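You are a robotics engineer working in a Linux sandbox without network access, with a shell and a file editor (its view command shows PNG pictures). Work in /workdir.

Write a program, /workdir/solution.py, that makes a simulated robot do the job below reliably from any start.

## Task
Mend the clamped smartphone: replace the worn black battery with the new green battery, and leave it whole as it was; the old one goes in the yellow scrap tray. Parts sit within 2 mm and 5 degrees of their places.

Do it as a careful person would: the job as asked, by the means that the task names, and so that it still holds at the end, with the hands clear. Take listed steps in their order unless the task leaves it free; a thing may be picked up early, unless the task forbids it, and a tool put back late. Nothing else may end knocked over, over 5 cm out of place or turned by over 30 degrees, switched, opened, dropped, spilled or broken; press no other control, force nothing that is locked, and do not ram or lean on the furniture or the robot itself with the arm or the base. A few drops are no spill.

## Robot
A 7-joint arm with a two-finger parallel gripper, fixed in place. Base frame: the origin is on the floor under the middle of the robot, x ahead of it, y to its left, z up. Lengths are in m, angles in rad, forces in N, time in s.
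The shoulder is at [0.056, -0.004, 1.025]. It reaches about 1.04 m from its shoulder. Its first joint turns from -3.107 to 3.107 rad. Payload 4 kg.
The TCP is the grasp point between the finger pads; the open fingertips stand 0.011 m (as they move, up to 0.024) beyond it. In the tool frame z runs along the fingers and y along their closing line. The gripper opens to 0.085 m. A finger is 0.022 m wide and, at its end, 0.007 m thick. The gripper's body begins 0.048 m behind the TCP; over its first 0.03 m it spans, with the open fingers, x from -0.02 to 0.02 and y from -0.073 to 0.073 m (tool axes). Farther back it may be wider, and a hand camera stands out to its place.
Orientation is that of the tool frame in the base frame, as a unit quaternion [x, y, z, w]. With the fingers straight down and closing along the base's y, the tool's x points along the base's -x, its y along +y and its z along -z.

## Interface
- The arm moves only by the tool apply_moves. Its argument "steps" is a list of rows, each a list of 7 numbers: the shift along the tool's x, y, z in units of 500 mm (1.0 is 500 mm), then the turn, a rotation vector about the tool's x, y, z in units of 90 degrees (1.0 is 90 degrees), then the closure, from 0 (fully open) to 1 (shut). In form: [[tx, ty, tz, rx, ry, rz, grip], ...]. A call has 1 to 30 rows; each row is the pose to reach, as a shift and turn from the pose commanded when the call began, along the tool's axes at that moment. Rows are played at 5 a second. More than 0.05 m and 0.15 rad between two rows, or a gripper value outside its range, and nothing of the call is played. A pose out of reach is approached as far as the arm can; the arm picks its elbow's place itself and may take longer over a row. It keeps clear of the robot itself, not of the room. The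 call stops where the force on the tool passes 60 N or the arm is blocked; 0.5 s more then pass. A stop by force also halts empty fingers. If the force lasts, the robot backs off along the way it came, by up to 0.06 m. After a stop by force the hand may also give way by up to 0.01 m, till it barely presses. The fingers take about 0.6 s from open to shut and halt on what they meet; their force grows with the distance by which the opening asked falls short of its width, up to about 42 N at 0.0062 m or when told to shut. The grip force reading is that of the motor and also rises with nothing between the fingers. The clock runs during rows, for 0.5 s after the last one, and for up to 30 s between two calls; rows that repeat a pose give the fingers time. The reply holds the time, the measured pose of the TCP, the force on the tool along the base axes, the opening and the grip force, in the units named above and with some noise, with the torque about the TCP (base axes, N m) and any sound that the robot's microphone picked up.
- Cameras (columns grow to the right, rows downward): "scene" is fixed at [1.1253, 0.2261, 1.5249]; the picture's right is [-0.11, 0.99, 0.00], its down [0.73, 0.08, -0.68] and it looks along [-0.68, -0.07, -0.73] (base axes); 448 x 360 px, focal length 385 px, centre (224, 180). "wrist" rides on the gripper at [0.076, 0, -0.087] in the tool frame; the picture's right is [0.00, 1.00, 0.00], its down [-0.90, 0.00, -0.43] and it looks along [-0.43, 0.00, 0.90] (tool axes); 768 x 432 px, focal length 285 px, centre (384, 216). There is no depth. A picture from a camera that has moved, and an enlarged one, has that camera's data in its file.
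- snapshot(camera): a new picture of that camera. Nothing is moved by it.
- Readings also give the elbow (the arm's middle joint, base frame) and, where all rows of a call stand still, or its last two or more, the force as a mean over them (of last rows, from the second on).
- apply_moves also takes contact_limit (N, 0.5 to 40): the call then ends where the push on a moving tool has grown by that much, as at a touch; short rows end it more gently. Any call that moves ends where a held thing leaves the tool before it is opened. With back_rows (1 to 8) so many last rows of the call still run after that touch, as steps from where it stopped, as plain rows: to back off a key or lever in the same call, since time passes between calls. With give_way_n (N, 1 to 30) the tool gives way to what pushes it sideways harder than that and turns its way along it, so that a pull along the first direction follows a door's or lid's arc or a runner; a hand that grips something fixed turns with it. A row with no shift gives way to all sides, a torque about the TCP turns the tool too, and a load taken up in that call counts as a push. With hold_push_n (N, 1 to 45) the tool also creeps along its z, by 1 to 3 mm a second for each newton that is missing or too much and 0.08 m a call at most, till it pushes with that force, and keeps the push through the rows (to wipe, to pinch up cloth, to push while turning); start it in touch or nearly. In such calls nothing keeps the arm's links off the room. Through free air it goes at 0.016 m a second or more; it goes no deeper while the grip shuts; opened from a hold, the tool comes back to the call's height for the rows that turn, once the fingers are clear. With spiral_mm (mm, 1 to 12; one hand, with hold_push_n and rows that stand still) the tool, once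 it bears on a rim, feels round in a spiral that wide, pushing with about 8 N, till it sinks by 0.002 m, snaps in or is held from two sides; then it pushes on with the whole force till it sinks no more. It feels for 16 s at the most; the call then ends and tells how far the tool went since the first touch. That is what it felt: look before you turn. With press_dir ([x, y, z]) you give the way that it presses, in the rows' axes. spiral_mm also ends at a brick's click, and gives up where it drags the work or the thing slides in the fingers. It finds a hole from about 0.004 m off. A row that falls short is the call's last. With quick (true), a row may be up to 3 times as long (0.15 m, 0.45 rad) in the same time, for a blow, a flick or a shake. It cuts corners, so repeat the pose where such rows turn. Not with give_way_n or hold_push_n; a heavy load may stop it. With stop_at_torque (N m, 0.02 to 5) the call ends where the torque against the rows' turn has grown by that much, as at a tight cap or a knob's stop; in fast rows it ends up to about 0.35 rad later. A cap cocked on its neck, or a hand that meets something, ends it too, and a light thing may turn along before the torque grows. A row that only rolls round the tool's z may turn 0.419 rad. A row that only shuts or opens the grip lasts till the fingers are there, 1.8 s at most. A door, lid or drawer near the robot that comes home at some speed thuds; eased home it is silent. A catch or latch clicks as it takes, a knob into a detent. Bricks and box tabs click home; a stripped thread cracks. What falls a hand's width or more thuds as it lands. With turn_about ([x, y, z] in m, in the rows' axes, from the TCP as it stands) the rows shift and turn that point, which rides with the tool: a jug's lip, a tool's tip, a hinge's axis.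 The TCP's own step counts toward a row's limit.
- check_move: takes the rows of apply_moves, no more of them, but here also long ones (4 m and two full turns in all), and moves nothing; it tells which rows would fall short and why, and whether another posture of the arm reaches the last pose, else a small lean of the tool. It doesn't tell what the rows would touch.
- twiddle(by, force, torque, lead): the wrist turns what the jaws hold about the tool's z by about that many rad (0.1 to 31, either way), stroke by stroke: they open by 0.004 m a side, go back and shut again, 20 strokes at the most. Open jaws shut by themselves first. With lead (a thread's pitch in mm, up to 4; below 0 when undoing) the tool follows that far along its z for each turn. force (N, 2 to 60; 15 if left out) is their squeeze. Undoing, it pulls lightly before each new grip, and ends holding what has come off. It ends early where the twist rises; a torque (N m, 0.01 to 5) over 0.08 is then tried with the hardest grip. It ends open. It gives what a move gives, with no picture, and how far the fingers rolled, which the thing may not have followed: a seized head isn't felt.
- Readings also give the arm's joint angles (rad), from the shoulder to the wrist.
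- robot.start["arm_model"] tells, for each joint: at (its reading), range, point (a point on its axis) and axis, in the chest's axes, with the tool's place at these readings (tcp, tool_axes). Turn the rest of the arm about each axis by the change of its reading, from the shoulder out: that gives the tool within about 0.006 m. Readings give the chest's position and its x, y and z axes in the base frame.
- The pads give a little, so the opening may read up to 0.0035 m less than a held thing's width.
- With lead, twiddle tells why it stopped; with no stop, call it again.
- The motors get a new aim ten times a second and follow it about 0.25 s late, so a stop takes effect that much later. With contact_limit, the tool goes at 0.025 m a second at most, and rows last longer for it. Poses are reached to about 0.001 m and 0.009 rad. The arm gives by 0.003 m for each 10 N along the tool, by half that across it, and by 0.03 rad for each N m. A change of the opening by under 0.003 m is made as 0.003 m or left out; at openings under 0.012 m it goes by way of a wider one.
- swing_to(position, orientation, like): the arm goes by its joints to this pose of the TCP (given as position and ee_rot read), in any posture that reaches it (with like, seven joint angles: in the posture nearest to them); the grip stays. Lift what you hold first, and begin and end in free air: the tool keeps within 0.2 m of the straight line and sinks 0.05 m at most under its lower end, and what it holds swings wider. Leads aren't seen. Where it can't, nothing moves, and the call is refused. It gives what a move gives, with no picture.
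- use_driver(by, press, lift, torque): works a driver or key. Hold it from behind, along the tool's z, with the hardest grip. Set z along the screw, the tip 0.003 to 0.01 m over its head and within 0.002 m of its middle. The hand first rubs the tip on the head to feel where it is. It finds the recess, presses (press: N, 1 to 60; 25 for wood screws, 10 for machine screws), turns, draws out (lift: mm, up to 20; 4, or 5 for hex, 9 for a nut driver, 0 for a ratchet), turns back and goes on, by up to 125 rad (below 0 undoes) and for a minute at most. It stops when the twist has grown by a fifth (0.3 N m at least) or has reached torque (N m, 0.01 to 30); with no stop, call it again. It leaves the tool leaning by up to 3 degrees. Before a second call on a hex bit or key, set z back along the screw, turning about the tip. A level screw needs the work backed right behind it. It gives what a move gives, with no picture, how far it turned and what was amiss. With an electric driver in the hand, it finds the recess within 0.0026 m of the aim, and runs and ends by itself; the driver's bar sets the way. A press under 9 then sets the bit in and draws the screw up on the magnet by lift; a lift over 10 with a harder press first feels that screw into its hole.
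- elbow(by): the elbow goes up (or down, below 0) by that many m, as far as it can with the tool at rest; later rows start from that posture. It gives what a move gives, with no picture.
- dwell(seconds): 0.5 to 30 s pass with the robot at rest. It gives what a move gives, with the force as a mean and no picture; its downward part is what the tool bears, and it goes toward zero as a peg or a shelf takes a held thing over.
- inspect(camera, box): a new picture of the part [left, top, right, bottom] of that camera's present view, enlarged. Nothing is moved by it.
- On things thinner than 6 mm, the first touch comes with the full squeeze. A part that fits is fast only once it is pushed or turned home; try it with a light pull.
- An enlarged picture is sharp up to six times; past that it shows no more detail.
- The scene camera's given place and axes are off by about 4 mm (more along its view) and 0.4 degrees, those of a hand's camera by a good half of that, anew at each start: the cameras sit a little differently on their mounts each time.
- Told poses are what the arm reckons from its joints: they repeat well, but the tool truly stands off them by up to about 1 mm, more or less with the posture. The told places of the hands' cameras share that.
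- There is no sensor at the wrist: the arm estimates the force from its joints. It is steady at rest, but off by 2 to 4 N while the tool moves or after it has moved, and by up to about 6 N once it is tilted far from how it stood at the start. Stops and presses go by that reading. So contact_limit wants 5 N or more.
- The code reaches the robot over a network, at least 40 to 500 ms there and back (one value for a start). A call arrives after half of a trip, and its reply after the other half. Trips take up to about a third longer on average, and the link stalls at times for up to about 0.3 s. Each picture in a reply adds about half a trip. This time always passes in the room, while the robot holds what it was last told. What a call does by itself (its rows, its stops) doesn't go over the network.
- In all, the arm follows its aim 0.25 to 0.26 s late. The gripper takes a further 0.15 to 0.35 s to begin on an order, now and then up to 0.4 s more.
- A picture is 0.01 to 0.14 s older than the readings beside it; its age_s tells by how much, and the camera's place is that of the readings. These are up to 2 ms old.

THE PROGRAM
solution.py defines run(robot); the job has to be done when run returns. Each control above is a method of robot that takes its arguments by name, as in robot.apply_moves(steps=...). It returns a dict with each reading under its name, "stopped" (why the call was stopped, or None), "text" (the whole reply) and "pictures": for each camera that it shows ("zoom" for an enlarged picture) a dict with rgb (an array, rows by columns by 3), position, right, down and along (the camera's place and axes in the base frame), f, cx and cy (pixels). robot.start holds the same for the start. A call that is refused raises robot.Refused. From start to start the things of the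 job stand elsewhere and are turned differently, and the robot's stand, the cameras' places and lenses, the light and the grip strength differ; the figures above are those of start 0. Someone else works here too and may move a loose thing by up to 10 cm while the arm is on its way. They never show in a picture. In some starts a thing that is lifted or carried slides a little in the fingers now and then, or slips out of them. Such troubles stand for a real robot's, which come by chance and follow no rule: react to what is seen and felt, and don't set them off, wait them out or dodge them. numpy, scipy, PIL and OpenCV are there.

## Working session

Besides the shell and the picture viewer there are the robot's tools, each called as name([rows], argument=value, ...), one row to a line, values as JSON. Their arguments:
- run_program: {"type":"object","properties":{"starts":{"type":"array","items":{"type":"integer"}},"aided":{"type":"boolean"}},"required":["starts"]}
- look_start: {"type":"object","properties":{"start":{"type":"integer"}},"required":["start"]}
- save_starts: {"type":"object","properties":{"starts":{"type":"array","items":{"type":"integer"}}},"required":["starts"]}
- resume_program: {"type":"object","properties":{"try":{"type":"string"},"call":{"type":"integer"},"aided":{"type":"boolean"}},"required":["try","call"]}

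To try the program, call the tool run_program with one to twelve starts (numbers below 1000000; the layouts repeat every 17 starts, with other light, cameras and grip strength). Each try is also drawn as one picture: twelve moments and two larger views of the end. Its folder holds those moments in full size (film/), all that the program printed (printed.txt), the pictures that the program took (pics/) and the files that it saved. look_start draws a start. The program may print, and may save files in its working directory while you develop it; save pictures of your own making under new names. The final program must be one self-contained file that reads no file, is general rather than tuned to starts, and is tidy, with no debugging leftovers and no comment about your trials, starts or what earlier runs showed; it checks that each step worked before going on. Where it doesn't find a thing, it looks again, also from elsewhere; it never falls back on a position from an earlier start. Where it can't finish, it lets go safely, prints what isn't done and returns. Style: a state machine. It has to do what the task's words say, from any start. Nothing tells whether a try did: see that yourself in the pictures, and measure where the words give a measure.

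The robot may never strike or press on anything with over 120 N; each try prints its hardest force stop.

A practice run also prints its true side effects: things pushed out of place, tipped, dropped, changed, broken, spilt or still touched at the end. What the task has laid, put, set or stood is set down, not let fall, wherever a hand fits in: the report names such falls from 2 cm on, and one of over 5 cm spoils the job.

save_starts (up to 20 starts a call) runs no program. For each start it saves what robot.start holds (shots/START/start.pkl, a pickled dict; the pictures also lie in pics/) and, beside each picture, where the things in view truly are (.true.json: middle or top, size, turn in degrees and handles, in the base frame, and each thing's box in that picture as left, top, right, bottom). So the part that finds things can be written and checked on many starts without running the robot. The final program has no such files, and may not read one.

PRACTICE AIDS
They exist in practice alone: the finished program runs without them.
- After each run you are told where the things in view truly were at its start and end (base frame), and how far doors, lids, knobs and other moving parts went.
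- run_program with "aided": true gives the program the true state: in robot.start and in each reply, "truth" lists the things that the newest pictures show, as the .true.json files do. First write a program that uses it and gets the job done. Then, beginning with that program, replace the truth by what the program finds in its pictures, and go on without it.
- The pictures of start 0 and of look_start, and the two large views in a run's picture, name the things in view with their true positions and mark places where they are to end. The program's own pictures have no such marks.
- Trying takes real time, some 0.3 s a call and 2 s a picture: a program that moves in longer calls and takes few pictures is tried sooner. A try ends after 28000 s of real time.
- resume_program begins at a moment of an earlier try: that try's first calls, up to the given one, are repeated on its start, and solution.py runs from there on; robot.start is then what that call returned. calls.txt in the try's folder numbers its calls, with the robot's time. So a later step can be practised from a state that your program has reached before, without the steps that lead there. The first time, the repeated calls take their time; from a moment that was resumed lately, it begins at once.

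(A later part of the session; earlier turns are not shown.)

```bash
cd /workdir; cat src/e_grasp.py
```

```text
# ---------------------------------------------------------------- choosing a grip

PAD_WIDTH, TIP_THICKNESS = 22.0, 7.8
SQUARE = [(0, 0, 0)]                                                    # turns of the hand against a thing
TWISTED = [(0, 0, twist) for twist in (-0.24, -0.12, 0.12, 0.24)]
LEANED = list(product((-0.12, -0.06, 0, 0.06, 0.12), np.linspace(-0.42, 0.42, 9), [0]))
PUSHING_HANDS = ((0, 0), (84, 0), (84, 0.14), (45, 0), (45, 0.2))      # opening and roll

# A finger's underside from its pad outward: distance from the pad's face, height over the tip, half width.
FINGER = ((0, 0, 12), (2.6, 0, 12), (5.2, 0, 12), (7.8, 0, 12), (10.4, 5.4, 12), (13, 5.4, 12), (14.5, 8.5, 12),
          (16, 11, 12), (18.5, 19, 14), (21, 24, 14), (24, 29, 14), (27, 33, 14), (30, 38, 14))


@dataclass
class Grasp:
    tool: np.ndarray
    width: float        # of the thing
    span: float         # the opening at which the fingers touch it; wider where they are twisted against it
    opening: float
    score: float = 0.0


@dataclass
class Push:
    tool: np.ndarray    # at its beginning
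    opening: float
    way: np.ndarray
    score: float        # above 0 if the thing can be gripped afterwards


def surface(thing, place, points):
    """Height of a thing's top over each point; far below where it isn't."""
    x, y, _ = apply(np.linalg.inv(place), np.c_[points[:, :2], np.full(len(points), place[2, 3])]).T
    top = np.max([np.where(patch.distance(x, y) < 0, patch.top, -1000) for patch in thing.patches], axis=0)
    if thing is TRAY:
        top = np.where(TRAY.patches[0].distance(x, y) < -TRAY_WALL, TRAY_FLOOR, top)
    return apply(place, np.c_[x, y, top])[:, 2]


def terrain(station, places):
    """A function that gives the height of the station, or of what lies on it, under points."""
    def ground(points):
        heights = [surface(thing, place, points) + 1 for thing, place in places.items()]
        return np.max([np.maximum(surface(STATION, station, points), station[2, 3] - 2), *heights], axis=0)
    return ground


def finger_points(*openings):
    """The undersides of both fingers at these openings, in the tool's frame."""
    return np.array([(x * half, side * (opening / 2 + out), fingertip(opening) - height)
                     for opening, (out, height, half) in product(openings, FINGER)
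                     for x, side in product(np.linspace(-1, 1, 11), (-1, 1))])


def plain_grasp(thing, place):
    """The grip with which a part goes into the phone and comes out of it."""
    width = thing.patches[thing.handle].width
    x, tip = thing.hold
    return Grasp(place @ pose((x, 0, tip + fingertip(width))) @ DOWN, width, width, width + 8)


def grasps(thing, place, ground, arm, turns):
    """All grips on a loose thing that are in reach and for which the fingers find room over `ground`.

    They differ in the side that is gripped, the room left before closing, the place along that side,
    the skew of the hand against a sloping thing, and its further turn: twisted, the hand may fit where
    it wouldn't otherwise, and leaned it reaches farther, but only the pads' edges or corners hold then.
    """
    handle = thing.patches[thing.handle]
    top = thing.size[2]
    depth = top - thing.hold[1]
    for quarter, room, (roll, pitch, twist) in product(thing.ways, (8, 5.5, 3.5), turns):
        across, along = (handle.length, handle.width) if quarter % 2 else (handle.width, handle.length)
        span = across / np.cos(twist) + PAD_WIDTH * np.tan(abs(twist)) + top * abs(roll)
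        if span + room > FULL_OPENING - 1:
            continue
        fingers = finger_points(*np.linspace(across + 1, span + room, 3))
        base = place @ flat(handle.x, 0, 0, quarter * np.pi / 2)
        upright = flat(*base[:3, 3], yaw_of(base))
        slope = turn_of(between(upright, base))[0]
        skews = [skew for skew in (0, 0.05, 0.1, 0.2) if skew < abs(slope) - 0.03] + [abs(slope)]
        home = (thing.hold[0] - handle.x) * np.cos(quarter * np.pi / 2)
        sideways = along / 2 - 3 if thing.handle == 0 else 0
        for offset, skew in product({home, *np.linspace(-sideways, sideways, 25)}, skews):
            middle = base @ pose((offset, 0, top / 2))
            tool = upright @ pose(turn=(slope - np.sign(slope) * skew, 0, 0)) @ pose(turn=(roll, pitch, twist)) @ DOWN
            tool[:3, 3] = middle[:3, 3]
            edges = apply(between(tool, middle), [(0, side * across / 2, top / 2) for side in (-1, 1)])[:, 2]
            tool = tool @ pose((0, 0, edges.max() + depth - fingertip(span)))
            if not arm.reaches(tool) or abs(offset) + 25 * abs(pitch) > along / 2:
                continue
            points = apply(tool, fingers)
            lift = max(0, (ground(points) + 0.6 - points[:, 2]).max() / abs(tool[2, 2]))
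            overlap = depth - lift + 10 * np.tan(abs(pitch))
            if overlap > min(2.7, top - 1):
                score = (min(overlap, 3.6) + 0.1 * room - 0.03 * abs(offset - home) - (0, 0.9, 1.2, 0.9)[quarter]
                         - 3 * (skew + abs(roll) + abs(pitch) + abs(twist)) - (1.2 if skew > 0.11 else 0))
                yield Grasp(tool @ pose((0, 0, -lift)), across, span, span + room, score)


def plan_grasp(thing, place, ground, arm, failed=()):
    """The best grip on a loose thing, or None. Grips like the `failed` ones come last."""
    far = arm.overreach(flat(*place[:2, 3], place[2, 3] + 25) @ DOWN) > -10
    for repeats, turns in product((0, 1) if failed else (0,), (SQUARE, LEANED if far else TWISTED)):
        for grasp in sorted(grasps(thing, place, ground, arm, turns), key=lambda grasp: -grasp.score):
            if sum(alike(grasp.tool, tool, 9, 0.1) for tool in failed) <= repeats:
                return grasp
    return None


def settled(thing, place, ground):
    """The pose in which a thing comes to rest on the ground under `place`."""
    points = apply(place, thing.underside(-1))
    levers = np.c_[np.ones(len(points)), points[:, :2] - place[:2, 3]]
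    height, along_x, along_y = linprog((1, 0, 0), -levers, -ground(points), bounds=(None, None)).x
    return pose((*place[:2, 3], height), np.arctan((along_y, -along_x, 0))) @ flat(0, 0, 0, yaw_of(place))


def pushes(thing, place, ground, arm, quarter, distance):
    """All ways to push a thing along one of its axes with the back of a finger.

    The other finger is shut against that one, or trails it, raised by a roll of the hand.
    """
    base = place @ flat(0, 0, 0, quarter * np.pi / 2)
    heading = flat(0, 0, 0, yaw_of(base))
    length, width = thing.size[quarter % 2], thing.size[1 - quarter % 2]
    for aside, (opening, roll), gap in product((0, -0.2, 0.2, -0.35, 0.35), PUSHING_HANDS, (1.5, 4, 8)):
        tip = apply(base, (-length / 2, aside * width, 0)) - gap * heading[:3, 0]
        to_tool = pose((-opening / 2 - TIP_THICKNESS, 0, fingertip(opening)), np.pi / 2 * UP) @ DOWN
        tool = moved(heading, tip) @ pose(turn=(0, roll, 0)) @ to_tool
        way = (distance + gap) * heading[:3, 0]
        points = apply(tool, finger_points(opening))
        swept = np.vstack([points + share * way for share in np.linspace(0, 1, int(distance / 3) + 3)])
        rise = max(0.3, (ground(swept) + 0.6 - swept[:, 2]).max())
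        clear = rise < 2.4 and (surface(thing, place, points) < points[:, 2] + rise).all()
        if clear and arm.reaches(tool) and arm.reaches(moved(tool, way)):
            veer = max(0, abs(aside) * width - 9) * distance     # pushed off its middle, it turns away
            yield Push(moved(tool, UP * rise), opening, way, -0.004 * veer)


def plan_push(thing, place, ground, fixture, arm):
    """The best push that takes a hemmed-in thing to where it can be gripped, or None.

    `fixture` is the part of the ground that can't yield.
    """
    best = None
    for distance, quarter in product((6, 11, 17, 24, 32, 45), range(4)):
        end = moved(place, flat(0, 0, 0, yaw_of(place) + quarter * np.pi / 2)[:3, 0] * distance)
        under = apply(end, thing.underside(-2))
        push = next(pushes(thing, place, ground, arm, quarter, distance), None)
        if push is None or (fixture(under) > under[:, 2] + 2.5).any():
            continue
        shoves = (ground(under) > under[:, 2] + 3).any()
        grasp = plan_grasp(thing, end if shoves else settled(thing, end, ground), ground, arm)
        push.score += (max(grasp.score, 3) if grasp else 0) - 0.02 * distance - 1.5 * shoves
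        best = max(best or push, push, key=lambda choice: choice.score)
        if best.score > 3:
            break
    return best
```

```bash
cd /workdir; cat src/f_job.py
```

```text
# ---------------------------------------------------------------- the job

class State(Enum):
    SURVEY = auto()     # find the phone, calibrate the hand camera
    LOCATE = auto()     # look at the part of the present step; the step is done if it is where it belongs
    GRASP = auto()
    NUDGE = auto()      # push a hemmed-in part to where the fingers find room
    LIFT = auto()
    LAY = auto()        # set the part down on a rest or in the tray
    INSERT = auto()
    PRESS = auto()
    ADVANCE = auto()
    RECOVER = auto()
    END = auto()


class Goal(Enum):
    ASIDE = 'taken off and laid aside'
    TRAY = 'put in the scrap tray'
    SEAT = 'pressed home in the phone'


STEPS = ((COVER, Goal.ASIDE), (PLATE, Goal.ASIDE), (CONNECTOR, Goal.ASIDE), (WORN, Goal.TRAY),
         (FRESH, Goal.SEAT), (CONNECTOR, Goal.SEAT), (PLATE, Goal.SEAT), (COVER, Goal.SEAT), (WORN, Goal.TRAY))

LOOKS_PER_STEP = 12
FREE_HEIGHT = 95.0      # of the empty hand's TCP over the mat
LOW_THINGS = 20.0       # height up to which loose things may stand anywhere on the mat
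CLEARANCE = 7.0         # under a carried part
MOST_SLANT = 0.3        # rad, of the hand when it sets a part down
PRESS_FORCE = 49.0      # N
TIP_CHANGES = (0, -0.5, 0.5, -1.0, 1.0)     # of the fingertips' height, from one try at a seated part to the next


@dataclass
class Progress:
    """What is known about the present step."""
    looks: int = 0
    presses: int = 0
    snapped: bool = False
    failed_grasps: list = field(default_factory=list)


def station_under(cover):
    return flat(*cover[:2, 3], cover[2, 3] - COVER.seat[2], yaw_of(cover))


class Job:
    def __init__(self, robot):
        self.arm = Arm(robot)
        self.eyes = Eyes(robot, self.arm)
        self.station = None
        self.places = {}        # where each thing was last seen or left
        self.seats = {}         # the pose of each seat in the phone, as seen from the grip on its part
        self.grip = None        # the held part's pose in the tool's frame
        self.steps = list(STEPS)
        self.now = Progress()

    @property
    def part(self):
        return self.steps[0][0]

    @property
    def goal(self):
        return self.steps[0][1]

    def run(self):
        state = State.SURVEY
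        while state is not State.END:
            try:
                state = getattr(self, state.name.lower())()
            except Mishap as mishap:
                print(f'{self.part.name}: {mishap}')
                state = State.END if state is State.RECOVER else State.RECOVER

    # -------- where things belong

    def over_mat(self, height):
        return self.station[2, 3] + height

    def seat(self, thing):
        return self.station @ pose(thing.seat)

    def in_seat(self, thing, place, distance=2.5):
        return alike(self.seat(thing), place, distance, 0.09)

    def on_phone(self, thing, place):
        x, y, _ = apply(between(self.station, place), thing.corners()).T
        return x.min() < 90 and x.max() > -90 and y.min() < 40 and y.max() > -40

    def on_rest(self, thing, place):
        return any(alike(self.station @ flat(*rest), place, 8, 0.25) for rest in RESTS[thing])

    def in_tray(self, place):
        x, y, z = apply(between(self.places[TRAY], place), WORN.corners()).T
        return TRAY.patches[0].distance(x, y).max() < 0 and z.max() < TRAY.size[2]

    def ground(self, without=None):
        """The terrain without a thing; by default, without the present part."""
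        others = {thing: place for thing, place in self.places.items() if thing is not (without or self.part)}
        return terrain(self.station, others)

    def may_wait(self):
        """A part that lies hemmed in beside the phone can be left for a later step, when there is more room."""
        place = self.places[self.part]
        if self.goal is Goal.SEAT or len(self.steps) == 1 or FRESH not in self.places or self.on_phone(self.part, place):
            return False
        return self.goal is Goal.ASIDE or bool(plan_grasp(FRESH, self.places[FRESH], self.ground(FRESH), self.arm))

    # -------- looking

    def vantage(self, place, height, aside=0.0, turn=0.0):
        """The tool's pose over a place, or as near to it as the arm reaches."""
        tool = flat(*place[:2, 3], place[2, 3] + height, yaw_of(self.station)) @ pose((0, aside, 0), turn * UP) @ DOWN
        tool[2, 3] = max(tool[2, 3], self.over_mat(FREE_HEIGHT))
        while self.arm.overreach(tool) > -2:
            tool = moved(tool, 0.01 * (self.arm.shoulder - tool[:3, 3]) * (1, 1, 0))
        return tool

    def hover(self, tool):
        """Take the hand up, open it and bring it to a vantage."""
        if self.arm.aim[2, 3] < self.over_mat(FREE_HEIGHT) - 2:
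            self.arm.shift(UP * (self.over_mat(FREE_HEIGHT) - self.arm.aim[2, 3]))
        self.arm.opening = FULL_OPENING
        self.arm.move(tool)

    def spot(self, thing, centre, reach, heights):
        """A thing's rough pose from one wide view, or None."""
        centres = [np.r_[centre[:2], height] for height in heights]
        place, quality, _ = recognise(thing, [self.eyes.wide()], centres, reach, enough=SURE_FIT)
        return place if quality > ROUGH_FIT else None

    def measure(self, thing, near):
        """A thing's exact pose from two close views, if it lies near where it is expected."""
        for _ in range(2):
            views = []
            for aside in (-50, 0):
                self.hover(self.vantage(near, 90) @ pose((0, aside, 0)))
                views.append(self.eyes.close(thing, near, 18))
            place, quality, _ = recognise(thing, views, [near[:3, 3]], 20, [near])
            if quality < ROUGH_FIT or (quality > GOOD_FIT and alike(place, near, 10, np.pi)):
                break
            near = place
        if quality < GOOD_FIT:
            return None
        support = terrain(self.station, {})(apply(place, thing.underside(-2))).max()
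        if thing is not TRAY and tilt_of(place) < 0.04 and abs(place[2, 3] - support) < 2.5:
            place = fit(thing, flat(*place[:2, 3], support, yaw_of(place)), views, RESTING, 2).place
        if thing.symmetric and place[:3, 0] @ self.station[:3, 0] < 0:
            return place @ pose(turn=np.pi * UP)
        return place

    def find(self, thing):
        """Look for a thing where it was, then all over the station."""
        last = self.places.get(thing)
        place = None if last is None else self.measure(thing, last)
        heights = [self.over_mat(height) for height in ((0,) if thing is TRAY else (3, 28))]
        spots = [apply(self.station, (x, y, 0)) for y in (0, 90) for x in (200, 0, -200)]
        for spot in spots if last is None else [last[:3, 3], *spots]:
            if place is not None:
                break
            self.hover(self.vantage(flat(*spot[:2], self.over_mat(0)), (150, 190)[self.now.looks % 2]))
            rough = self.spot(thing, spot, 170, heights)
            place = None if rough is None else self.measure(thing, rough)
        if place is None:
            raise Mishap(f'no sight of the {thing.name}')
        self.places[thing] = place
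        return place

    def check_neighbours(self, place):
        """Look again at the loose things round a place; a fallen part may have shifted them."""
        for thing, last in self.places.items():
            near = np.linalg.norm((last - place)[:2, 3]) < (max(thing.size) + max(self.part.size)) / 2 + 20
            if near and thing is not self.part and not self.on_phone(thing, last):
                seen = self.measure(thing, last)
                self.places[thing] = last if seen is None else seen

    def see_held(self):
        """Measure how the part sits in the fingers. False if that isn't clear."""
        tool, part = self.arm.tool, self.part
        square = alike(self.square_grip(), self.grip, 1000, 0.06)
        slack = LOOSE if not square else HELD_BY_KNOB if part is COVER else HELD
        guesses = [tool @ pose((slide, 0, 0)) @ self.grip @ pose(turn=(0, pitch, 0))
                   for pitch, slide in product((0, -0.25, 0.25), (0, -6, 6, -12, 12))]
        place, quality, _ = best_fit(part, guesses, [self.eyes.close(part, tool @ self.grip, 8)], slack, 0.7)
        if quality > GOOD_FIT:
            self.grip = between(tool, place)
        return quality > GOOD_FIT

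    def square_grip(self):
        return np.linalg.inv(plain_grasp(self.part, np.eye(4)).tool)

    def grip_suits_seat(self):
        square = self.square_grip()
        turn = np.abs(turn_of(square @ np.linalg.inv(self.grip)))
        x, _, z = np.abs(np.linalg.inv(self.grip) - np.linalg.inv(square))[:3, 3]
        return (x < self.part.leeway[0] and z < self.part.leeway[1]
                and turn[:2].max() < 0.06 and turn[2] < (0.6 if self.part is COVER else 0.06))

    def carry(self, end):
        """Take the tool with its part to `end`, only as high as the way there needs."""
        load = np.vstack([apply(self.grip, self.part.underside(3)), finger_points(self.arm.width)])
        ground, height = self.ground(), 0
        for tool in self.arm.path(self.arm.aim, end, 40):
            points = apply(tool, load)
            rise = (np.maximum(ground(points), self.over_mat(LOW_THINGS)) - points[:, 2]).max()
            height = max(height, tool[2, 3] + rise + CLEARANCE)
        self.arm.travel(end, height, stride=25)

    def tool_for(self, place):
        """The tool's pose when the held part touches down at `place`: not too slanted, but leaned if far out."""
        slanted = place @ np.linalg.inv(self.grip)
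        righting = np.cross(slanted[:3, 2], -UP) * max(0, 1 - MOST_SLANT / max(tilt_of(slanted), 1e-6))
        tool = pose(place[:3, 3], righting) @ moved(slanted, -place[:3, 3])
        tool = self.arm.leaned(moved(tool, UP * 40))
        return moved(tool, UP * (place[2, 3] - apply(tool @ self.grip, self.part.corners())[:, 2].min()))

    # -------- states

    def survey(self):
        self.now.looks += 1
        for cover in self.search_phone():
            if self.calibrate(cover):
                self.places = {thing: self.seat(thing) for thing in (COVER, PLATE, CONNECTOR, WORN)}
                return State.LOCATE
        raise Mishap('no sight of the phone')

    def search_phone(self):
        """Rough poses of the cover: where the fixed camera shows something like it, then all over the bench."""
        arm = self.arm
        ahead, middle = arm.shoulder + (450, 0, -240), arm.shoulder[:2]
        likely = [guess[:2, 3] - middle for guess in candidates(COVER, self.eyes.scene(), ahead, 650, 3)]
        sweep = [600 * np.array([np.cos(angle), np.sin(angle)]) for angle in (0.7, 0.1, 1.3, -0.5, -1.1)]
        for ray in likely + sweep:
            over = middle + ray * min(1, 560 / np.linalg.norm(ray))
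            height = arm.shoulder[2] - 20
            arm.travel(flat(*over, height, np.arctan2(ray[1], ray[0]) + ACROSS) @ DOWN, height)
            cover = self.spot(COVER, middle + ray, 200, ahead[2] + np.array([0, -50, 50]))
            if cover is not None:
                yield cover

    def calibrate(self, cover):
        """Fix the station and the camera's mount by five views of the cover and a touch on its knob."""
        arm, eyes = self.arm, self.eyes
        views, sightings = [], []
        for along, aside, height, turn in ((0, 0, 170, 0), (-20, -20, 85, ACROSS), (60, -20, 85, ACROSS),
                                           (20, -70, 85, 0), (10, 20, 85, 0)):
            self.station = station_under(cover)
            self.hover(self.vantage(cover @ pose((along, 0, 0)), height, aside, turn))
            views.append(eyes.close(COVER, cover, 14))
            guesses = [cover, *candidates(COVER, views[-1], cover[:3, 3], 25, 2)]
            sightings.append(best_fit(COVER, guesses, views[-1:], LOOSE))
            if sightings[-1].quality < GOOD_FIT:
                return False
            cover = sightings[0].place
        places, qualities, _ = zip(*sightings)
        cover, quality, mount = fit(COVER, self.seat(COVER), views, UPRIGHT, 8, MOUNT, places)
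        if quality < 0.85 * np.mean(qualities):
            return False
        knob = cover @ pose((COVER.hold[0], 0, COVER.size[2] + fingertip(0))) @ DOWN
        arm.opening = 0
        arm.move(moved(knob, UP * 18))
        arm.set_opening(0)
        gap = arm.lower(knob, 18)
        arm.shift(UP * 30)
        if abs(gap) > 15:
            return False
        cover, _, mount = fit(COVER, moved(cover, UP * gap), views, LEVEL, 8, MOUNT, places)
        self.station, eyes.mount = station_under(cover), mount
        return True

    def locate(self):
        part, goal = self.steps[0]
        self.now.looks += 1
        if self.now.looks > LOOKS_PER_STEP:
            return State.ADVANCE if self.may_wait() else State.END
        for thing in (TRAY, FRESH):
            if thing not in self.places or (thing is TRAY and goal is Goal.TRAY):
                self.find(thing)
        place = self.find(part)
        if goal is Goal.ASIDE and self.on_rest(part, place):
            return State.ADVANCE
        if goal is Goal.TRAY and self.in_tray(place):
            return State.ADVANCE
        if goal is Goal.SEAT and self.in_seat(part, place):
            if self.now.snapped:
                return State.ADVANCE
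            if self.now.presses % 3 < 2:
                return State.PRESS
            self.now.presses += 1
        if self.now.looks > 1:
            self.check_neighbours(place)
        return State.GRASP

    def grasp(self):
        arm, part, place = self.arm, self.part, self.places[self.part]
        seated = self.in_seat(part, place)
        if seated:
            place = flat(*place[:2, 3], self.seat(part)[2, 3], yaw_of(self.station))
            grasp = plain_grasp(part, place)
            target = moved(grasp.tool, UP * TIP_CHANGES[len(self.now.failed_grasps) % len(TIP_CHANGES)])
        else:
            grasp = plan_grasp(part, place, self.ground(), arm, self.now.failed_grasps)
            if grasp is None:
                return State.NUDGE
            target = grasp.tool
        self.now.failed_grasps.append(target)
        arm.opening = grasp.opening
        arm.travel(target @ pose((0, 0, -14)), self.over_mat(FREE_HEIGHT - 15))
        arm.set_opening(grasp.opening)
        if arm.lower(moved(target, 0.5 * (arm.aim[:3, 3] - arm.tool[:3, 3])), 0) < 2.5:
            arm.level(target[2, 3])
        if arm.tool[2, 3] - target[2, 3] > 1.2:
            raise Mishap('the fingers came down on something')
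        arm.set_opening(grasp.span - 2)
        arm.set_opening(grasp.width - SQUEEZE)
        if not grasp.width - 1.8 < arm.width < grasp.span + 1.8:
            raise Mishap('the fingers did not close on it')
        arm.held_width = min(arm.width, grasp.width)
        self.grip = between(arm.tool, place)
        self.grip[1, 3] = between(grasp.tool, place)[1, 3]      # the fingers centre it
        if seated and part.seat not in self.seats:
            seen = self.see_held()
            self.seats[part.seat] = arm.tool @ self.grip if seen else self.seat(part)
        return State.LIFT

    def nudge(self):
        arm = self.arm
        push = plan_push(self.part, self.places[self.part], self.ground(), terrain(self.station, {}), arm)
        self.now.failed_grasps.clear()
        if (push is None or push.score < 0) and self.may_wait():
            return State.ADVANCE
        if push is None:
            raise Mishap('the fingers find no room round it')
        arm.opening = push.opening
        arm.travel(moved(push.tool, UP * 20), self.over_mat(FREE_HEIGHT - 15))
        arm.set_opening(push.opening)
        if arm.lower(moved(push.tool, 0.5 * (arm.aim[:3, 3] - arm.tool[:3, 3])), 0) > 1.5:
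            raise Mishap('the fingers came down on something')
        arm.shift(push.way, stride=2, touch=True)
        arm.shift(-push.way / np.linalg.norm(push.way))
        arm.shift(UP * 30, stride=10)
        return State.LOCATE

    def lift(self):
        arm, start = self.arm, self.arm.aim
        give = 32 if self.in_seat(self.part, self.places[self.part]) else 7     # the arm yields about 0.6 mm/N
        while arm.tool[2, 3] - start[2, 3] < 4.5:
            if arm.aim[2, 3] - arm.tool[2, 3] > give:
                arm.move(start, stride=4)
                arm.release(7)
                raise Mishap('it does not come loose')
            arm.shift(UP * 6, stride=2)
        self.now.failed_grasps.clear()
        clear = self.see_held()
        if self.goal is Goal.SEAT and clear and self.grip_suits_seat():
            return State.INSERT
        return State.LAY

    def lay(self):
        """Set the part down in the tray or on the first free rest where nothing is in the way."""
        tray = [self.places[TRAY] @ pose((0, 0, TRAY_FLOOR))] if self.goal is Goal.TRAY else []
        for place in tray + self.free_rests():
            if self.touch_down(place):
                break
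        else:
            self.arm.lower(moved(self.arm.aim, UP * -60), 0)
        return self.let_go(State.LOCATE)

    def free_rests(self):
        """The part's rests on which nothing else lies; those with room for the fingers come first."""
        ground, fixture = self.ground(), terrain(self.station, {})
        free = {}
        for margin, rest in product((12, 3), RESTS[self.part]):
            place = self.station @ flat(*rest)
            area = apply(place, self.part.underside(margin))
            if (ground(area) <= fixture(area)).all() and self.arm.reaches(place @ np.linalg.inv(self.grip)):
                free.setdefault(rest, place)
        return list(free.values())

    def touch_down(self, place):
        """Carry the part to a place and lower it. If it lands too high, lift it again and give False."""
        arm = self.arm
        self.carry(moved(self.tool_for(place), UP * (max(0, self.over_mat(LOW_THINGS) - place[2, 3]) + CLEARANCE)))
        self.see_held()
        tool, height = self.tool_for(place), arm.aim[2, 3]
        arm.move(moved(tool, UP * (height - tool[2, 3])))
        if arm.lower(tool, 8) < 4:
            return True
        arm.shift(UP * (height - arm.aim[2, 3]), stride=10)
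        return False

    def let_go(self, then):
        self.places[self.part] = self.arm.tool @ self.grip
        self.arm.release(7)
        self.arm.shift(UP * 20, stride=10)
        return then

    def insert(self):
        arm, part = self.arm, self.part
        seat = self.seats.get(part.seat, self.seat(part))
        self.carry(moved(seat @ np.linalg.inv(self.grip), UP * 13))
        for offset in ((0, 0), (0, 0), (-0.8, 0), (0.8, 0), (0, 0.8), (0, -0.8)):
            if not self.see_held() or not self.grip_suits_seat():
                return State.LAY
            tool = seat @ pose((*offset, 0)) @ np.linalg.inv(self.grip)
            for gap in (11, 9, 7):
                arm.move(moved(tool, UP * gap), stride=1)
            arm.sounds = ''
            if arm.lower(tool, 6) < 2.2:
                return self.let_go(State.PRESS)
            arm.shift(UP * (tool[2, 3] + 11 - arm.aim[2, 3]), stride=4)
        return State.LAY

    def press(self):
        arm, part = self.arm, self.part
        self.now.presses += 1
        top = self.seat(part) @ pose((COVER.hold[0] if part is COVER else 0, 0, part.size[2] + fingertip(0))) @ DOWN
        arm.opening = 0
        arm.travel(moved(top, UP * 12), top[2, 3] + 12)
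        arm.set_opening(0)
        if arm.lower(top, 6) > 3:
            raise Mishap('it stands too high to be pressed')

        def home():
            return 'snap' in arm.sounds if part.snaps else arm.force[2] > 18 and arm.tool[2, 3] < top[2, 3] + 0.45

        while not home() and arm.force[2] < PRESS_FORCE and arm.tool[2, 3] - arm.aim[2, 3] < 36:
            arm.shift(np.r_[0.1 * arm.force[:2], -3], stride=1)
        self.now.snapped = home()
        arm.move(top, stride=8)
        arm.shift(UP * 20)
        return State.LOCATE

    def advance(self):
        self.steps.pop(0)
        self.now, self.arm.sounds = Progress(), ''
        return State.LOCATE if self.steps else State.END

    def recover(self):
        """After a mishap: a part that is still held goes to a rest, an empty hand backs off."""
        if self.arm.holding():
            self.now.looks += 1
            if self.now.looks <= LOOKS_PER_STEP and not self.in_seat(self.part, self.arm.tool @ self.grip):
                return State.LAY
        self.leave()
        return State.LOCATE if self.places else State.SURVEY if self.now.looks < 3 else State.END

    def leave(self):
        """Set down what is held, and take the hand clear."""
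        arm = self.arm
        if arm.holding():
            arm.lower(moved(arm.aim, UP * -60), 0)
        if arm.held_width:
            place = arm.tool @ self.grip
            self.places[self.part] = moved(place, UP * (self.ground()(place[None, :3, 3])[0] - place[2, 3]))
        if arm.opening < arm.width - 1 or arm.held_width:
            arm.release(7)
        arm.shift(UP * 30, stride=10)


def run(robot):
    job = Job(robot)
    try:
        job.run()
    except robot.Refused as refusal:
        print(f'The robot refused a call: {refusal}')
    try:
        job.leave()
        job.arm.shift(UP * 40)
    except (Mishap, robot.Refused) as trouble:
        print(f'The hand could not be taken clear: {trouble}')
    for part, goal in dict.fromkeys(job.steps):
        print(f'Not done: the {part.name} is not {goal.value}.')
    if not job.steps:
        print('Done: the new battery is in, the phone is whole, the worn battery is in the scrap tray.')
```

```bash
cd /workdir; cat dev/trace.py; cat dev/sum.sh; cat dev/ev.py; ls; ls tries 2>/dev/null | tail -20
```

```text
# ======== development tracing (not part of the final program)
import pickle as _pickle, time as _time
_log = open('trace.txt', 'w', buffering=1); _J = [None]; _fits = []
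def _rel(T):
    S = _J[0].station if _J[0] is not None and _J[0].station is not None else np.eye(4)
    g = between(S, T)
    if g[2, 2] < 0: g = g @ DOWN
    return '(%.1f %.1f %.1f | %.1f %.1f %.1f)' % (*g[:3, 3], *np.degrees(turn_of(g)))
def _L(*a): print(*a, file=_log)
def _wrap(cls, name, after):
    f = getattr(cls, name)
    def g(self, *a, **k):
        r = f(self, *a, **k); after(self, r, *a, **k); return r
    setattr(cls, name, g)
for _s in State:
    if _s is State.END: continue
    def _mk(n):
        f = getattr(Job, n)
        def g(self):
            _J[0] = self; _L(f'== {n} {self.part.name} t={self.arm.reply["time_s"]} call={self.arm.robot._n}')
            try: return f(self)
            except Mishap as e: _L('!! MISHAP', e); raise
        setattr(Job, n, g)
    _mk(_s.name.lower())
_play = Arm.play
def _p(self, poses, **o):
    try: return _play(self, poses, **o)
    finally:
        r = self.reply; e = self.tool[:3, 3] - self.aim[:3, 3]
        if _J[0].station is not None: e = e @ _J[0].station[:3, :3]
        x = [l[:70] for l in r['text'].split('\n') if l.startswith(('heard', 'stopped', 'out of'))]
        _L('    mv', _rel(self.tool), 'e', np.round(e, 1), 'F', np.round(self.force).astype(int), 'w %.1f' % self.width, 'gf %d' % r['gripper_force'], *x)
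Arm.play = _p
_fit = fit
def fit(thing, guess, views, slack, reach=4.0, mount_slack=None, sightings=None):
    r = _fit(thing, guess, views, slack, reach, mount_slack, sightings)
    _L('     fit', thing.name, len(views), _rel(guess), '->', _rel(r[0]), 'q %.2f' % r[1], *([np.round(r[2][:3, 3], 2), np.round(np.degrees(turn_of(r[2])), 2)] if mount_slack else []))
    return r
_view = Eyes.view
def _v(self, reply, name):
    v = _view(self, reply, name); v.call = self.robot._n - 1
    for t in reply.get('truth', []):
        if 'tilt' in t and any(k in t['name'] for k in ('battery c', 'coil', 'back cover', 'black battery', 'green battery', 'scrap')):
            c = np.array(t['centre']) * 1000; c[2] = t['foot_top_z'][0] * 1000
            if _seen.get(t['name']) != (t['centre'], t['yaw'], t['tilt']):
                _seen[t['name']] = (t['centre'], t['yaw'], t['tilt']); _L('      TRUE', t['name'], _rel(flat(*c, np.radians(t['yaw']))), 'tilt', t['tilt'])
    _meta.append(dict(call=v.call, name=name, tool=v.tool, opening=v.opening, mount=self.mount, station=_J[0].station, part=_J[0].part.name))
    _pickle.dump(_meta, open('meta.pkl', 'wb')); return v
_seen = {}; _meta = []
Eyes.view = _v
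def _held(self, r):
    _L('  held', r, 'part', _rel(self.arm.tool @ self.grip), 'offset', np.round((np.linalg.inv(self.grip) - np.linalg.inv(self.square_grip()))[:3, 3], 2), np.round(np.degrees(turn_of(self.square_grip() @ np.linalg.inv(self.grip))), 1))
    _meta[-1].update(kind='held', thing=self.part.name, place=self.arm.tool @ self.grip, ok=r); _pickle.dump(_meta, open('meta.pkl', 'wb'))
_wrap(Job, 'see_held', _held)
def _meas(self, r, thing, near):
    _L('  measured', thing.name, None if r is None else _rel(r))
    for m in _meta[-2:]: m.update(kind='measure', thing=thing.name, place=r, near=near)
    _pickle.dump(_meta, open('meta.pkl', 'wb'))
_wrap(Job, 'measure', _meas)
_wrap(Arm, 'lower', lambda self, r, *a: _L('  lowered gap %.2f' % r))
_plan = plan_grasp
def plan_grasp(*a):
    t = _time.time(); g = _plan(*a); _L('  plan', g and (_rel(g.tool), g.width, g.opening, round(g.score, 2)), '%.1fs' % (_time.time() - t)); return g
_push = plan_push
def plan_push(*a):
    g = _push(*a); _L('  push', g and (_rel(g.tool), g.opening, round(g.score, 2), np.round(g.way @ _J[0].station[:3, :3], 1))); return g
#!/bin/bash
# short digest of traced runs
for d in /workdir/runs/$1*; do echo "### $(basename $d) $(grep -c '' $d/calls.txt) calls; $(tail -1 $d/printed.txt | cut -c1-40)"; awk '/^== /{s=$2" "$3" "$4; printf "%s", (($2=="locate"||$2=="advance")?"":substr($2,1,3) substr($3,1,1) substr($4,1,1) " ")} /MISHAP/{printf "[%s] ", substr($0,11,40)} /measured.*None/{printf "{miss %s} ", $2} /held False/{printf "{unseen} "} /## DROP/{printf "DROP "} END{print ""}' $d/trace.txt | sed 's/grabc lifbc laybc gracp lifcp laycp gract lifct layct/ASIDE/; s/gract lifct insct prect gracp lifcp inscp precp grabc lifbc insbc prebc/CLOSE/'; done
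"""re-run the measure pipeline on all traced measure pairs"""
import sys
exec(open('/workdir/dev/vt.py').read())
exec(open('/workdir/src/d_arm.py').read()+open('/workdir/src/e_grasp.py').read()+open('/workdir/src/f_job.py').read())
TH={t.name:t for t in (COVER,PLATE,CONNECTOR,WORN,FRESH,TRAY)}
_fit=fit; last=[0]
def fit(*a,**k):
    r=_fit(*a,**k); last[0]=max(last[0],r[1]) if len(a[2])>1 else last[0]; return r
def pairs(run):
    ms=loadrun(run); i=0
    while i<len(ms)-1:
        if ms[i].get('kind')=='measure': yield ms[i],ms[i+1]; i+=2
        else: i+=1
def redo(a,b):
    j=Job.__new__(Job); j.station=a['station']; j.places={}; j.hover=lambda *x,**k:None; j.vantage=lambda *x:np.eye(4)
    vs=[viewof(a),viewof(b)]*2
    class E:
        def close(s,*x): return vs.pop(0)
    j.eyes=E(); th=TH[a['thing']]; j.places={th:a['near']}; last[0]=0
    return j.measure(th,a['near']),last[0]
if __name__=='__main__':
    key=sys.argv[1]
    for run in sorted(os.path.basename(p) for pat in sys.argv[2:] for p in glob.glob(f'/workdir/runs/{pat}*')):
        for a,b in list(pairs(run))[:40]:
            if key in a['thing']:
                P,q=redo(a,b); S=a['station']
                print(run,a['call'],a['thing'][:6],'near',rel(S,a['near'])[:3].round(0),'->',None if P is None else rel(S,P).round(1),'q %.2f'%q, 'was', a['place'] is not None)
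build.sh
dev
pics
runs
shots
solution.py
src
start0
```

```bash
cd /workdir; dev/sum.sh 029; grep -h "held " runs/02[1-9]*/trace.txt | head -0; for d in runs/02[1-9]*; do awk -v d=$(basename $d) '/^== /{s=$2" "$3} /  held /{ if (s ~ /connector/) print d, s, $0}' $d/trace.txt; done | sed 's/part (.*) offset/offset/' | awk '{print}' | tail -150
```

```text
### 029_start12 827 calls; Done: the new battery is in, the phone i
surbc ASIDE grawb lifwb laywb granb lifnb laynb granb lifnb insnb [it slipped out of the fingers] recnb granb lifnb laynb granb lifnb insnb prenb gract lifct layct gract lifct insct layct gract lifct insct layct gract lifct insct layct gract lifct insct layct gract lifct insct layct gract lifct insct layct gract lifct insct layct gract lifct insct layct gract lifct insct prect gracp lifcp inscp laycp [it slipped out of the fingers] reccp {miss coil} gracp lifcp inscp precp grabc lifbc insbc prebc 
### 029_start15 613 calls; Done: the new battery is in, the phone i
surbc ASIDE grawb lifwb laywb [it slipped out of the fingers] recwb {miss worn} grawb lifwb laywb granb lifnb laynb granb lifnb laynb granb lifnb insnb laynb [it slipped out of the fingers] recnb granb lifnb insnb laynb granb lifnb insnb prenb gract lifct layct gract lifct insct prect gracp lifcp laycp gracp lifcp inscp precp grabc lifbc insbc prebc 
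### 029_start2 474 calls; Done: the new battery is in, the phone i
surbc ASIDE grawb lifwb laywb granb lifnb laynb granb lifnb insnb prenb gract lifct insct prect gracp [the fingers did not close on it] reccp gracp [the fingers did not close on it] reccp gracp lifcp laycp gracp lifcp inscp precp grabc lifbc insbc prebc 
### 029_start3 511 calls; Done: the new battery is in, the phone i
surbc ASIDE grawb lifwb laywb granb lifnb laynb granb lifnb laynb granb lifnb [it slipped out of the fingers] recnb granb lifnb laynb granb lifnb insnb prenb gract lifct insct layct CLOSE 
### 029_start32 583 calls; Not done: the worn battery is not put in
surbc ASIDE grawb lifwb laywb granb lifnb laynb granb lifnb insnb prenb gract lifct layct gract lifct insct prect gracp nudcp gracp nudcp gracp nudcp gracp nudcp gracp nudcp gracp nudcp gracp nudcp gracp nudcp gracp nudcp gracp nudcp gracp lifcp laycp gracp lifcp inscp precp 
### 029_start6 475 calls; Done: the new battery is in, the phone i
surbc ASIDE grawb lifwb laywb granb lifnb {unseen} laynb granb lifnb laynb granb lifnb insnb prenb gract lifct insct prect gracp lifcp laycp gracp lifcp inscp precp grabc lifbc insbc prebc 
025_start1 lift connector   held True offset [ 0.02 -0.17  0.16] [ 0.1 -0.2 -0.2]
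025_start1 lay connector   held True offset [0.1  0.2  1.02] [ 0.2 -0.4 -0.1]
025_start1 lift connector   held True offset [0.28 0.03 0.35] [-0.3 -0.6 -0.1]
025_start1 insert connector   held True offset [ 0.42 -0.03 -0.37] [-0.3 -0.4  0. ]
025_start14 grasp connector   held True offset [-0.18  0.09  0.57] [-0.  -0.5 -0.1]
025_start14 lift connector   held True offset [-0.05 -0.02  0.61] [-0.  -0.5 -0.1]
025_start14 lay connector   held True offset [-0.36  0.14  0.37] [ 0.  -0.7 -0. ]
025_start14 lift connector   held True offset [-0.14  0.07  0.3 ] [-0.1 -0.6  0.3]
025_start14 insert connector   held True offset [-0.86 -0.44 -1.15] [-0.  -0.2  0.2]
025_start14 insert connector   held True offset [ 0.07  0.18 -0.07] [ 0.  -0.6  0.2]
025_start5 grasp connector   held True offset [-0.2  -0.14  0.71] [-0.3 -0.6  0.1]
025_start5 lift connector   held True offset [-0.02  0.06  0.74] [-0.3 -0.7  0.1]
025_start5 lay connector   held True offset [-0.53 -0.18  0.65] [-0.2 -0.7 -0. ]
025_start5 lift connector   held True offset [-0.63  0.3  -0.09] [ 0.1 -0.6  0.2]
025_start5 insert connector   held True offset [ 0.17  0.11 -0.65] [ 0.1 -0.2  0.1]
025_start6 grasp connector   held True offset [-0.39 -0.4   0.56] [-0.1  0.1  0.1]
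025_start6 lift connector   held True offset [-0.07 -0.36  0.49] [-0.1 -0.1  0.2]
025_start6 lay connector   held True offset [-0.29 -0.1   0.07] [ 0.  -0.   0.1]
025_start6 lift connector   held True offset [ 0.06 -0.44 -0.56] [-0.  -0.1 -0.3]
025_start6 insert connector   held True offset [-0.14 -0.31 -0.46] [-0.   0.1 -0.2]
025_start9 grasp connector   held True offset [-0.15  0.08  0.77] [-0.  -0.6 -0.1]
025_start9 lift connector   held True offset [-0.22  0.53  1.08] [ 0.1 -0.5 -0.1]
025_start9 lay connector   held True offset [-0.29  0.06  0.03] [ 0.  -0.8 -0.1]
025_start9 lift connector   held True offset [-0.11  0.14  0.29] [-0.1 -0.4  0.2]
025_start9 insert connector   held True offset [-0.28 -0.04  0.06] [-0.1 -0.2  0.2]
027_start0 grasp connector   held True offset [ 0.08 -0.06  0.49] [-0.2 -0.1  0.1]
027_start0 lift connector   held True offset [ 0.03 -0.03  0.76] [-0.2 -0.3  0.1]
027_start0 lay connector   held True offset [-0.13 -0.58  0.64] [-0.2 -0.2  0. ]
027_start0 lift connector   held True offset [ 0.74 -0.01  0.09] [-0.1 -0.3 -0.1]
027_start0 insert connector   held True offset [ 0.16  0.17 -0.61] [-0.1 -0.3 -0. ]
027_start13 grasp connector   held True offset [-0.04  0.31  0.22] [ 0.  -0.1  0.1]
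027_start13 lift connector   held True offset [-0.19  0.25  0.48] [ 0.  -0.2  0.1]
027_start13 lay connector   held True offset [-0.31  0.57  0.49] [ 0.1 -0.4  0.1]
027_start13 lift connector   held True offset [-0.37  0.39 -0.12] [-0.  -0.5  0.1]
027_start13 insert connector   held True offset [-0.17 -0.06 -0.53] [-0.1 -0.1  0.1]
027_start16 grasp connector   held True offset [-0.27  0.14  0.73] [ 0.  -0.3 -0.1]
027_start16 lift connector   held True offset [-0.16 -0.18  0.5 ] [-0.  -0.3 -0.2]
027_start16 lay connector   held True offset [-0.58 -0.01  0.57] [ 0.  -0.5 -0.1]
027_start16 lift connector   held True offset [-0.24  0.25 -0.22] [-0.1 -0.3  0. ]
027_start16 insert connector   held True offset [-0.32 -0.02 -0.74] [-0.1 -0.2 -0. ]
027_start2 grasp connector   held True offset [0.27 0.35 0.39] [ 0.  -0.3 -0. ]
027_start2 lift connector   held True offset [-0.3   0.21  0.39] [ 0.1 -0.5 -0. ]
027_start2 lay connector   held True offset [-0.01  0.63  0.64] [ 0.1 -0.4  0. ]
027_start2 lift connector   held True offset [-0.2   0.09  0.26] [-0.1 -0.3 -0.1]
027_start2 insert connector   held True offset [-0.47 -0.39 -0.35] [-0.1 -0.2 -0.1]
027_start7 grasp connector   held True offset [-0.4   0.18  0.54] [ 0.  -0.3 -0.1]
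027_start7 lift connector   held True offset [-0.27  0.49  1.02] [ 0.1 -0.4 -0.1]
027_start7 lay connector   held True offset [-0.38 -0.05  0.52] [ 0.1 -0.4 -0.1]
027_start7 lift connector   held True offset [3.03 0.51 0.55] [ 0.3 -0.  89.9]
027_start7 lay connector   held True offset [ 3.04 -0.08  0.23] [ 0.2 -0.  89.9]
027_start7 lift connector   held True offset [0.4  0.44 0.06] [-0.  -0.3  0. ]
027_start7 insert connector   held True offset [ 0.06 -0.11 -0.86] [-0.  -0.2 -0.1]
027_start9 grasp connector   held True offset [-0.64  0.23  0.31] [ 0.1 -0.2  0.1]
027_start9 lift connector   held True offset [-0.28  0.37  1.04] [ 0.1 -0.2  0.1]
027_start9 lay connector   held True offset [-0.68  0.18  0.51] [ 0.1 -0.3  0.1]
027_start9 lift connector   held True offset [-0.94  0.63  0.04] [ 0.4 -0.9 -0. ]
027_start9 insert connector   held True offset [-0.75  0.34 -0.69] [ 0.4 -0.7 -0.2]
028_start10 grasp connector   held True offset [-0.66 -0.27  0.51] [-0.  -0.3 -0. ]
028_start10 lift connector   held True offset [-0.56 -0.11  0.39] [ 0.1 -0.4 -0.1]
028_start10 lift connector   held True offset [-6.5   0.26 -0.73] [  0.8 -14.   -1.1]
028_start10 lift connector   held True offset [ 3.78 -2.98  0.79] [ 2.  -2.2 89.9]
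028_start10 lay connector   held True offset [ 3.43 -2.85  1.07] [ 1.8 -1.2 89.9]
028_start10 lift connector   held True offset [-0.07 -0.13  0.78] [-0.2 -0.4 -0.2]
028_start10 lift connector   held True offset [ 3.4  -1.28  0.22] [ 1.3 -0.1 90. ]
028_start10 lift connector   held True offset [0.41 0.04 0.07] [-0.3  0.  -0. ]
028_start10 insert connector   held True offset [ 0.45 -0.37  0.17] [-0.3 -0.2 -0. ]
028_start11 grasp connector   held True offset [-0.52 -0.08  0.31] [-0.1 -0.4 -0.1]
028_start11 lift connector   held True offset [-0.26  0.06  0.4 ] [-0.1 -0.5 -0.2]
028_start11 lift connector   held True offset [ 17.47   0.55 -11.38] [ 5.6 57.4  9.1]
028_start11 lay connector   held True offset [ 17.53   0.49 -10.96] [ 5.5 57.4  9.1]
028_start11 lift connector   held True offset [-0.18  0.15 -0.26] [-0.3 -0.5 -0.1]
028_start15 grasp connector   held True offset [ 0.23 -0.4   0.17] [ 0.3 -0.2  0. ]
028_start15 lift connector   held True offset [0.2  0.01 0.43] [ 0.3 -0.3  0.1]
028_start15 lift connector   held True offset [ 0.67 -0.13  0.09] [-0.1  0.  -0.1]
028_start15 lift connector   held True offset [-0.2   0.19 -0.08] [ 0.1 -0.6  0. ]
028_start15 lay connector   held True offset [-0.42 -0.11 -0.36] [ 0.  -0.7  0. ]
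028_start3 grasp connector   held True offset [-0.37  0.27  0.39] [ 0.1 -0.1  0.1]
028_start3 lift connector   held True offset [-0.23  0.37  0.66] [ 0.1 -0.2  0.1]
028_start3 lift connector   held True offset [2.26 0.57 0.22] [ 0.2 -0.4  0.1]
028_start3 lift connector   held True offset [ 0.59  0.62 -0.15] [ 0.1  0.9 -1. ]
028_start3 insert connector   held True offset [ 0.56  0.15 -0.54] [ 0.1  0.9 -1.1]
028_start4 grasp connector   held True offset [-0.19  0.21  0.74] [ 0.1 -0.5  0.1]
028_start4 lift connector   held True offset [ 0.06 -0.07  0.43] [ 0.1 -0.5  0.1]
028_start8 grasp connector   held True offset [0.28 0.38 0.06] [0.1 0.  0. ]
028_start8 lift connector   held True offset [0.07 0.47 0.76] [ 0.2 -0.2 -0. ]
029_start12 grasp connector   held True offset [-0.7  -0.08  0.26] [ 0.  -0.1  0.1]
029_start12 lift connector   held True offset [-0.66  0.3   0.97] [ 0.  -0.3  0.1]
029_start12 lay connector   held True offset [-0.66 -0.39 -0.04] [-0.  -0.3  0.1]
029_start12 lift connector   held True offset [ 2.82 -6.81 -0.75] [ -1.2   0.  -89.9]
029_start12 lay connector   held True offset [ 2.96 -6.54 -0.53] [ -1.1   0.1 -89.9]
029_start12 lift connector   held True offset [-0.46  0.01 -0.49] [ 0.1 -0.6  0. ]
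029_start12 insert connector   held True offset [-0.48  0.44 -1.93] [ 0.1 -0.6  0. ]
029_start12 lay connector   held True offset [-0.12  0.11 -1.15] [ 0.1 -0.6 -0. ]
029_start12 lift connector   held True offset [-0.08 -0.04 -1.  ] [-0.2 -0.4  0. ]
029_start12 insert connector   held True offset [ 0.46  0.01 -1.58] [-0.1 -0.4  0. ]
029_start12 lay connector   held True offset [ 0.65 -0.51 -1.96] [-0.2 -0.4 -0. ]
029_start12 lift connector   held True offset [ 0.03  0.21 -0.54] [ 0.1 -0.5  0. ]
029_start12 insert connector   held True offset [ 0.14  0.29 -1.72] [ 0.1 -0.4 -0. ]
029_start12 lay connector   held True offset [ 0.17 -0.29 -1.59] [ 0.  -0.5 -0. ]
029_start12 lift connector   held True offset [ 0.15  0.03 -0.65] [ 0.1 -0.3 -0. ]
029_start12 insert connector   held True offset [ 0.22 -0.16 -1.5 ] [ 0.2 -0.3 -0.1]
029_start12 lay connector   held True offset [ 0.3  -0.16 -1.27] [ 0.2 -0.4 -0.1]
029_start12 lift connector   held True offset [ 0.65  0.12 -0.67] [ 0.  -0.1 -0.1]
029_start12 insert connector   held True offset [ 0.57  0.14 -1.81] [ 0.  -0.2 -0.1]
029_start12 lay connector   held True offset [ 0.44  0.16 -1.26] [ 0.  -0.4 -0. ]
029_start12 lift connector   held True offset [ 0.34 -0.26 -0.72] [-0.1 -0.2  0.1]
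029_start12 insert connector   held True offset [ 0.19 -0.1  -1.63] [ 0.  -0.3 -0. ]
029_start12 lay connector   held True offset [ 0.16  0.22 -0.76] [ 0.1 -0.2 -0. ]
029_start12 lift connector   held True offset [ 0.3  -0.22 -1.43] [-0.2 -0.7 -0. ]
029_start12 insert connector   held True offset [ 0.66 -0.52 -2.42] [-0.2 -0.6 -0.1]
029_start12 lay connector   held True offset [ 0.1  -0.07 -1.86] [-0.1 -0.7 -0. ]
029_start12 lift connector   held True offset [ 1.34 -0.15 -1.09] [-0.1 -0.   0.1]
029_start12 insert connector   held True offset [ 1.34 -0.33 -1.93] [-0.1 -0.1  0. ]
029_start12 lay connector   held True offset [ 1.36  0.2  -1.39] [-0.1 -0.2  0.2]
029_start12 lift connector   held True offset [ 0.04  0.56 -0.15] [ 0.1 -0.4  0.1]
029_start12 insert connector   held True offset [ 0.54  0.04 -1.43] [ 0.1 -0.5 -0.1]
029_start15 grasp connector   held True offset [0.01 0.15 0.43] [ 0.2 -0.4  0.1]
029_start15 lift connector   held True offset [0.1  0.24 0.89] [ 0.2 -0.5  0.1]
029_start15 lay connector   held True offset [-0.09  0.27  0.46] [ 0.2 -0.8  0.1]
029_start15 lift connector   held True offset [ 3.49 -5.58  1.19] [-9.2  8.7 89.4]
029_start15 lay connector   held True offset [ 3.46 -5.69  1.19] [-9.   9.4 89.3]
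029_start15 lift connector   held True offset [ 1.38  0.25 -0.97] [-0.1 -0.1 -0.1]
029_start15 insert connector   held True offset [ 0.97 -0.76 -1.18] [-0.1 -0.3 -0.2]
029_start2 grasp connector   held True offset [ 0.58 -0.48  0.6 ] [-0.2 -0.1  0.3]
029_start2 lift connector   held True offset [ 0.48 -0.49  0.49] [-0.2 -0.2  0.3]
029_start2 lay connector   held True offset [ 0.3  -0.32  0.13] [-0.1 -0.3  0.3]
029_start2 lay connector   held True offset [0.49 0.01 0.4 ] [-0.1 -0.4  0.3]
029_start2 lift connector   held True offset [ 0.25  0.43 -0.18] [-0.2 -0.   0. ]
029_start2 insert connector   held True offset [ 0.39 -0.42 -1.42] [-0.3 -0.3  0. ]
029_start3 grasp connector   held True offset [-0.61  0.3   0.38] [-0.1 -0.5 -0.3]
029_start3 lift connector   held True offset [-0.63  0.45  0.56] [-0.  -0.6 -0.2]
029_start3 lay connector   held True offset [-0.54  0.48  0.02] [-0.1 -1.1 -0.1]
029_start3 lay connector   held True offset [-0.3   0.37 -0.15] [-0.1 -0.6 -0.1]
029_start3 lift connector   held True offset [-0.41  0.33 -0.84] [ 0.1 -0.1 -0.1]
029_start3 insert connector   held True offset [-0.13  0.89 -1.52] [ 0.2 -0.3 -0. ]
029_start3 lay connector   held True offset [-0.75  0.58 -1.06] [ 0.1 -0.3 -0. ]
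029_start3 lift connector   held True offset [-0.08  0.52 -0.71] [ 0.1 -0.2  0.1]
029_start3 insert connector   held True offset [-0.32  0.51 -1.19] [ 0.2 -0.3  0. ]
029_start32 grasp connector   held True offset [ 0.17 -0.19  0.61] [-0.1  0.  -0. ]
029_start32 lift connector   held True offset [ 0.24 -0.13  0.7 ] [-0.1 -0.  -0. ]
029_start32 lay connector   held True offset [-0.27 -0.11  0.84] [-0.  -0.3 -0.1]
029_start32 lift connector   held True offset [2.93 0.46 0.37] [-0.1 -0.7 90.1]
029_start32 lay connector   held True offset [ 2.69 -0.14 -0.17] [-0.4 -1.  90. ]
029_start32 lift connector   held True offset [-0.11 -0.48 -0.3 ] [-0.1 -0.1 -0.1]
029_start32 insert connector   held True offset [-0.02 -0.28 -0.9 ] [-0.1 -0.1 -0.1]
029_start6 grasp connector   held True offset [ 0.42 -0.48  0.63] [-0.1 -0.1  0.1]
029_start6 lift connector   held True offset [ 0.46 -0.79  0.25] [-0.2 -0.   0.1]
029_start6 lay connector   held True offset [ 0.39 -0.59  1.03] [-0.1 -0.2  0.1]
029_start6 lift connector   held True offset [ 0.13 -0.22 -0.06] [-0.2 -0.2 -0.1]
029_start6 insert connector   held True offset [-0.16 -0.24 -0.18] [-0.1  0.2 -0.1]
```

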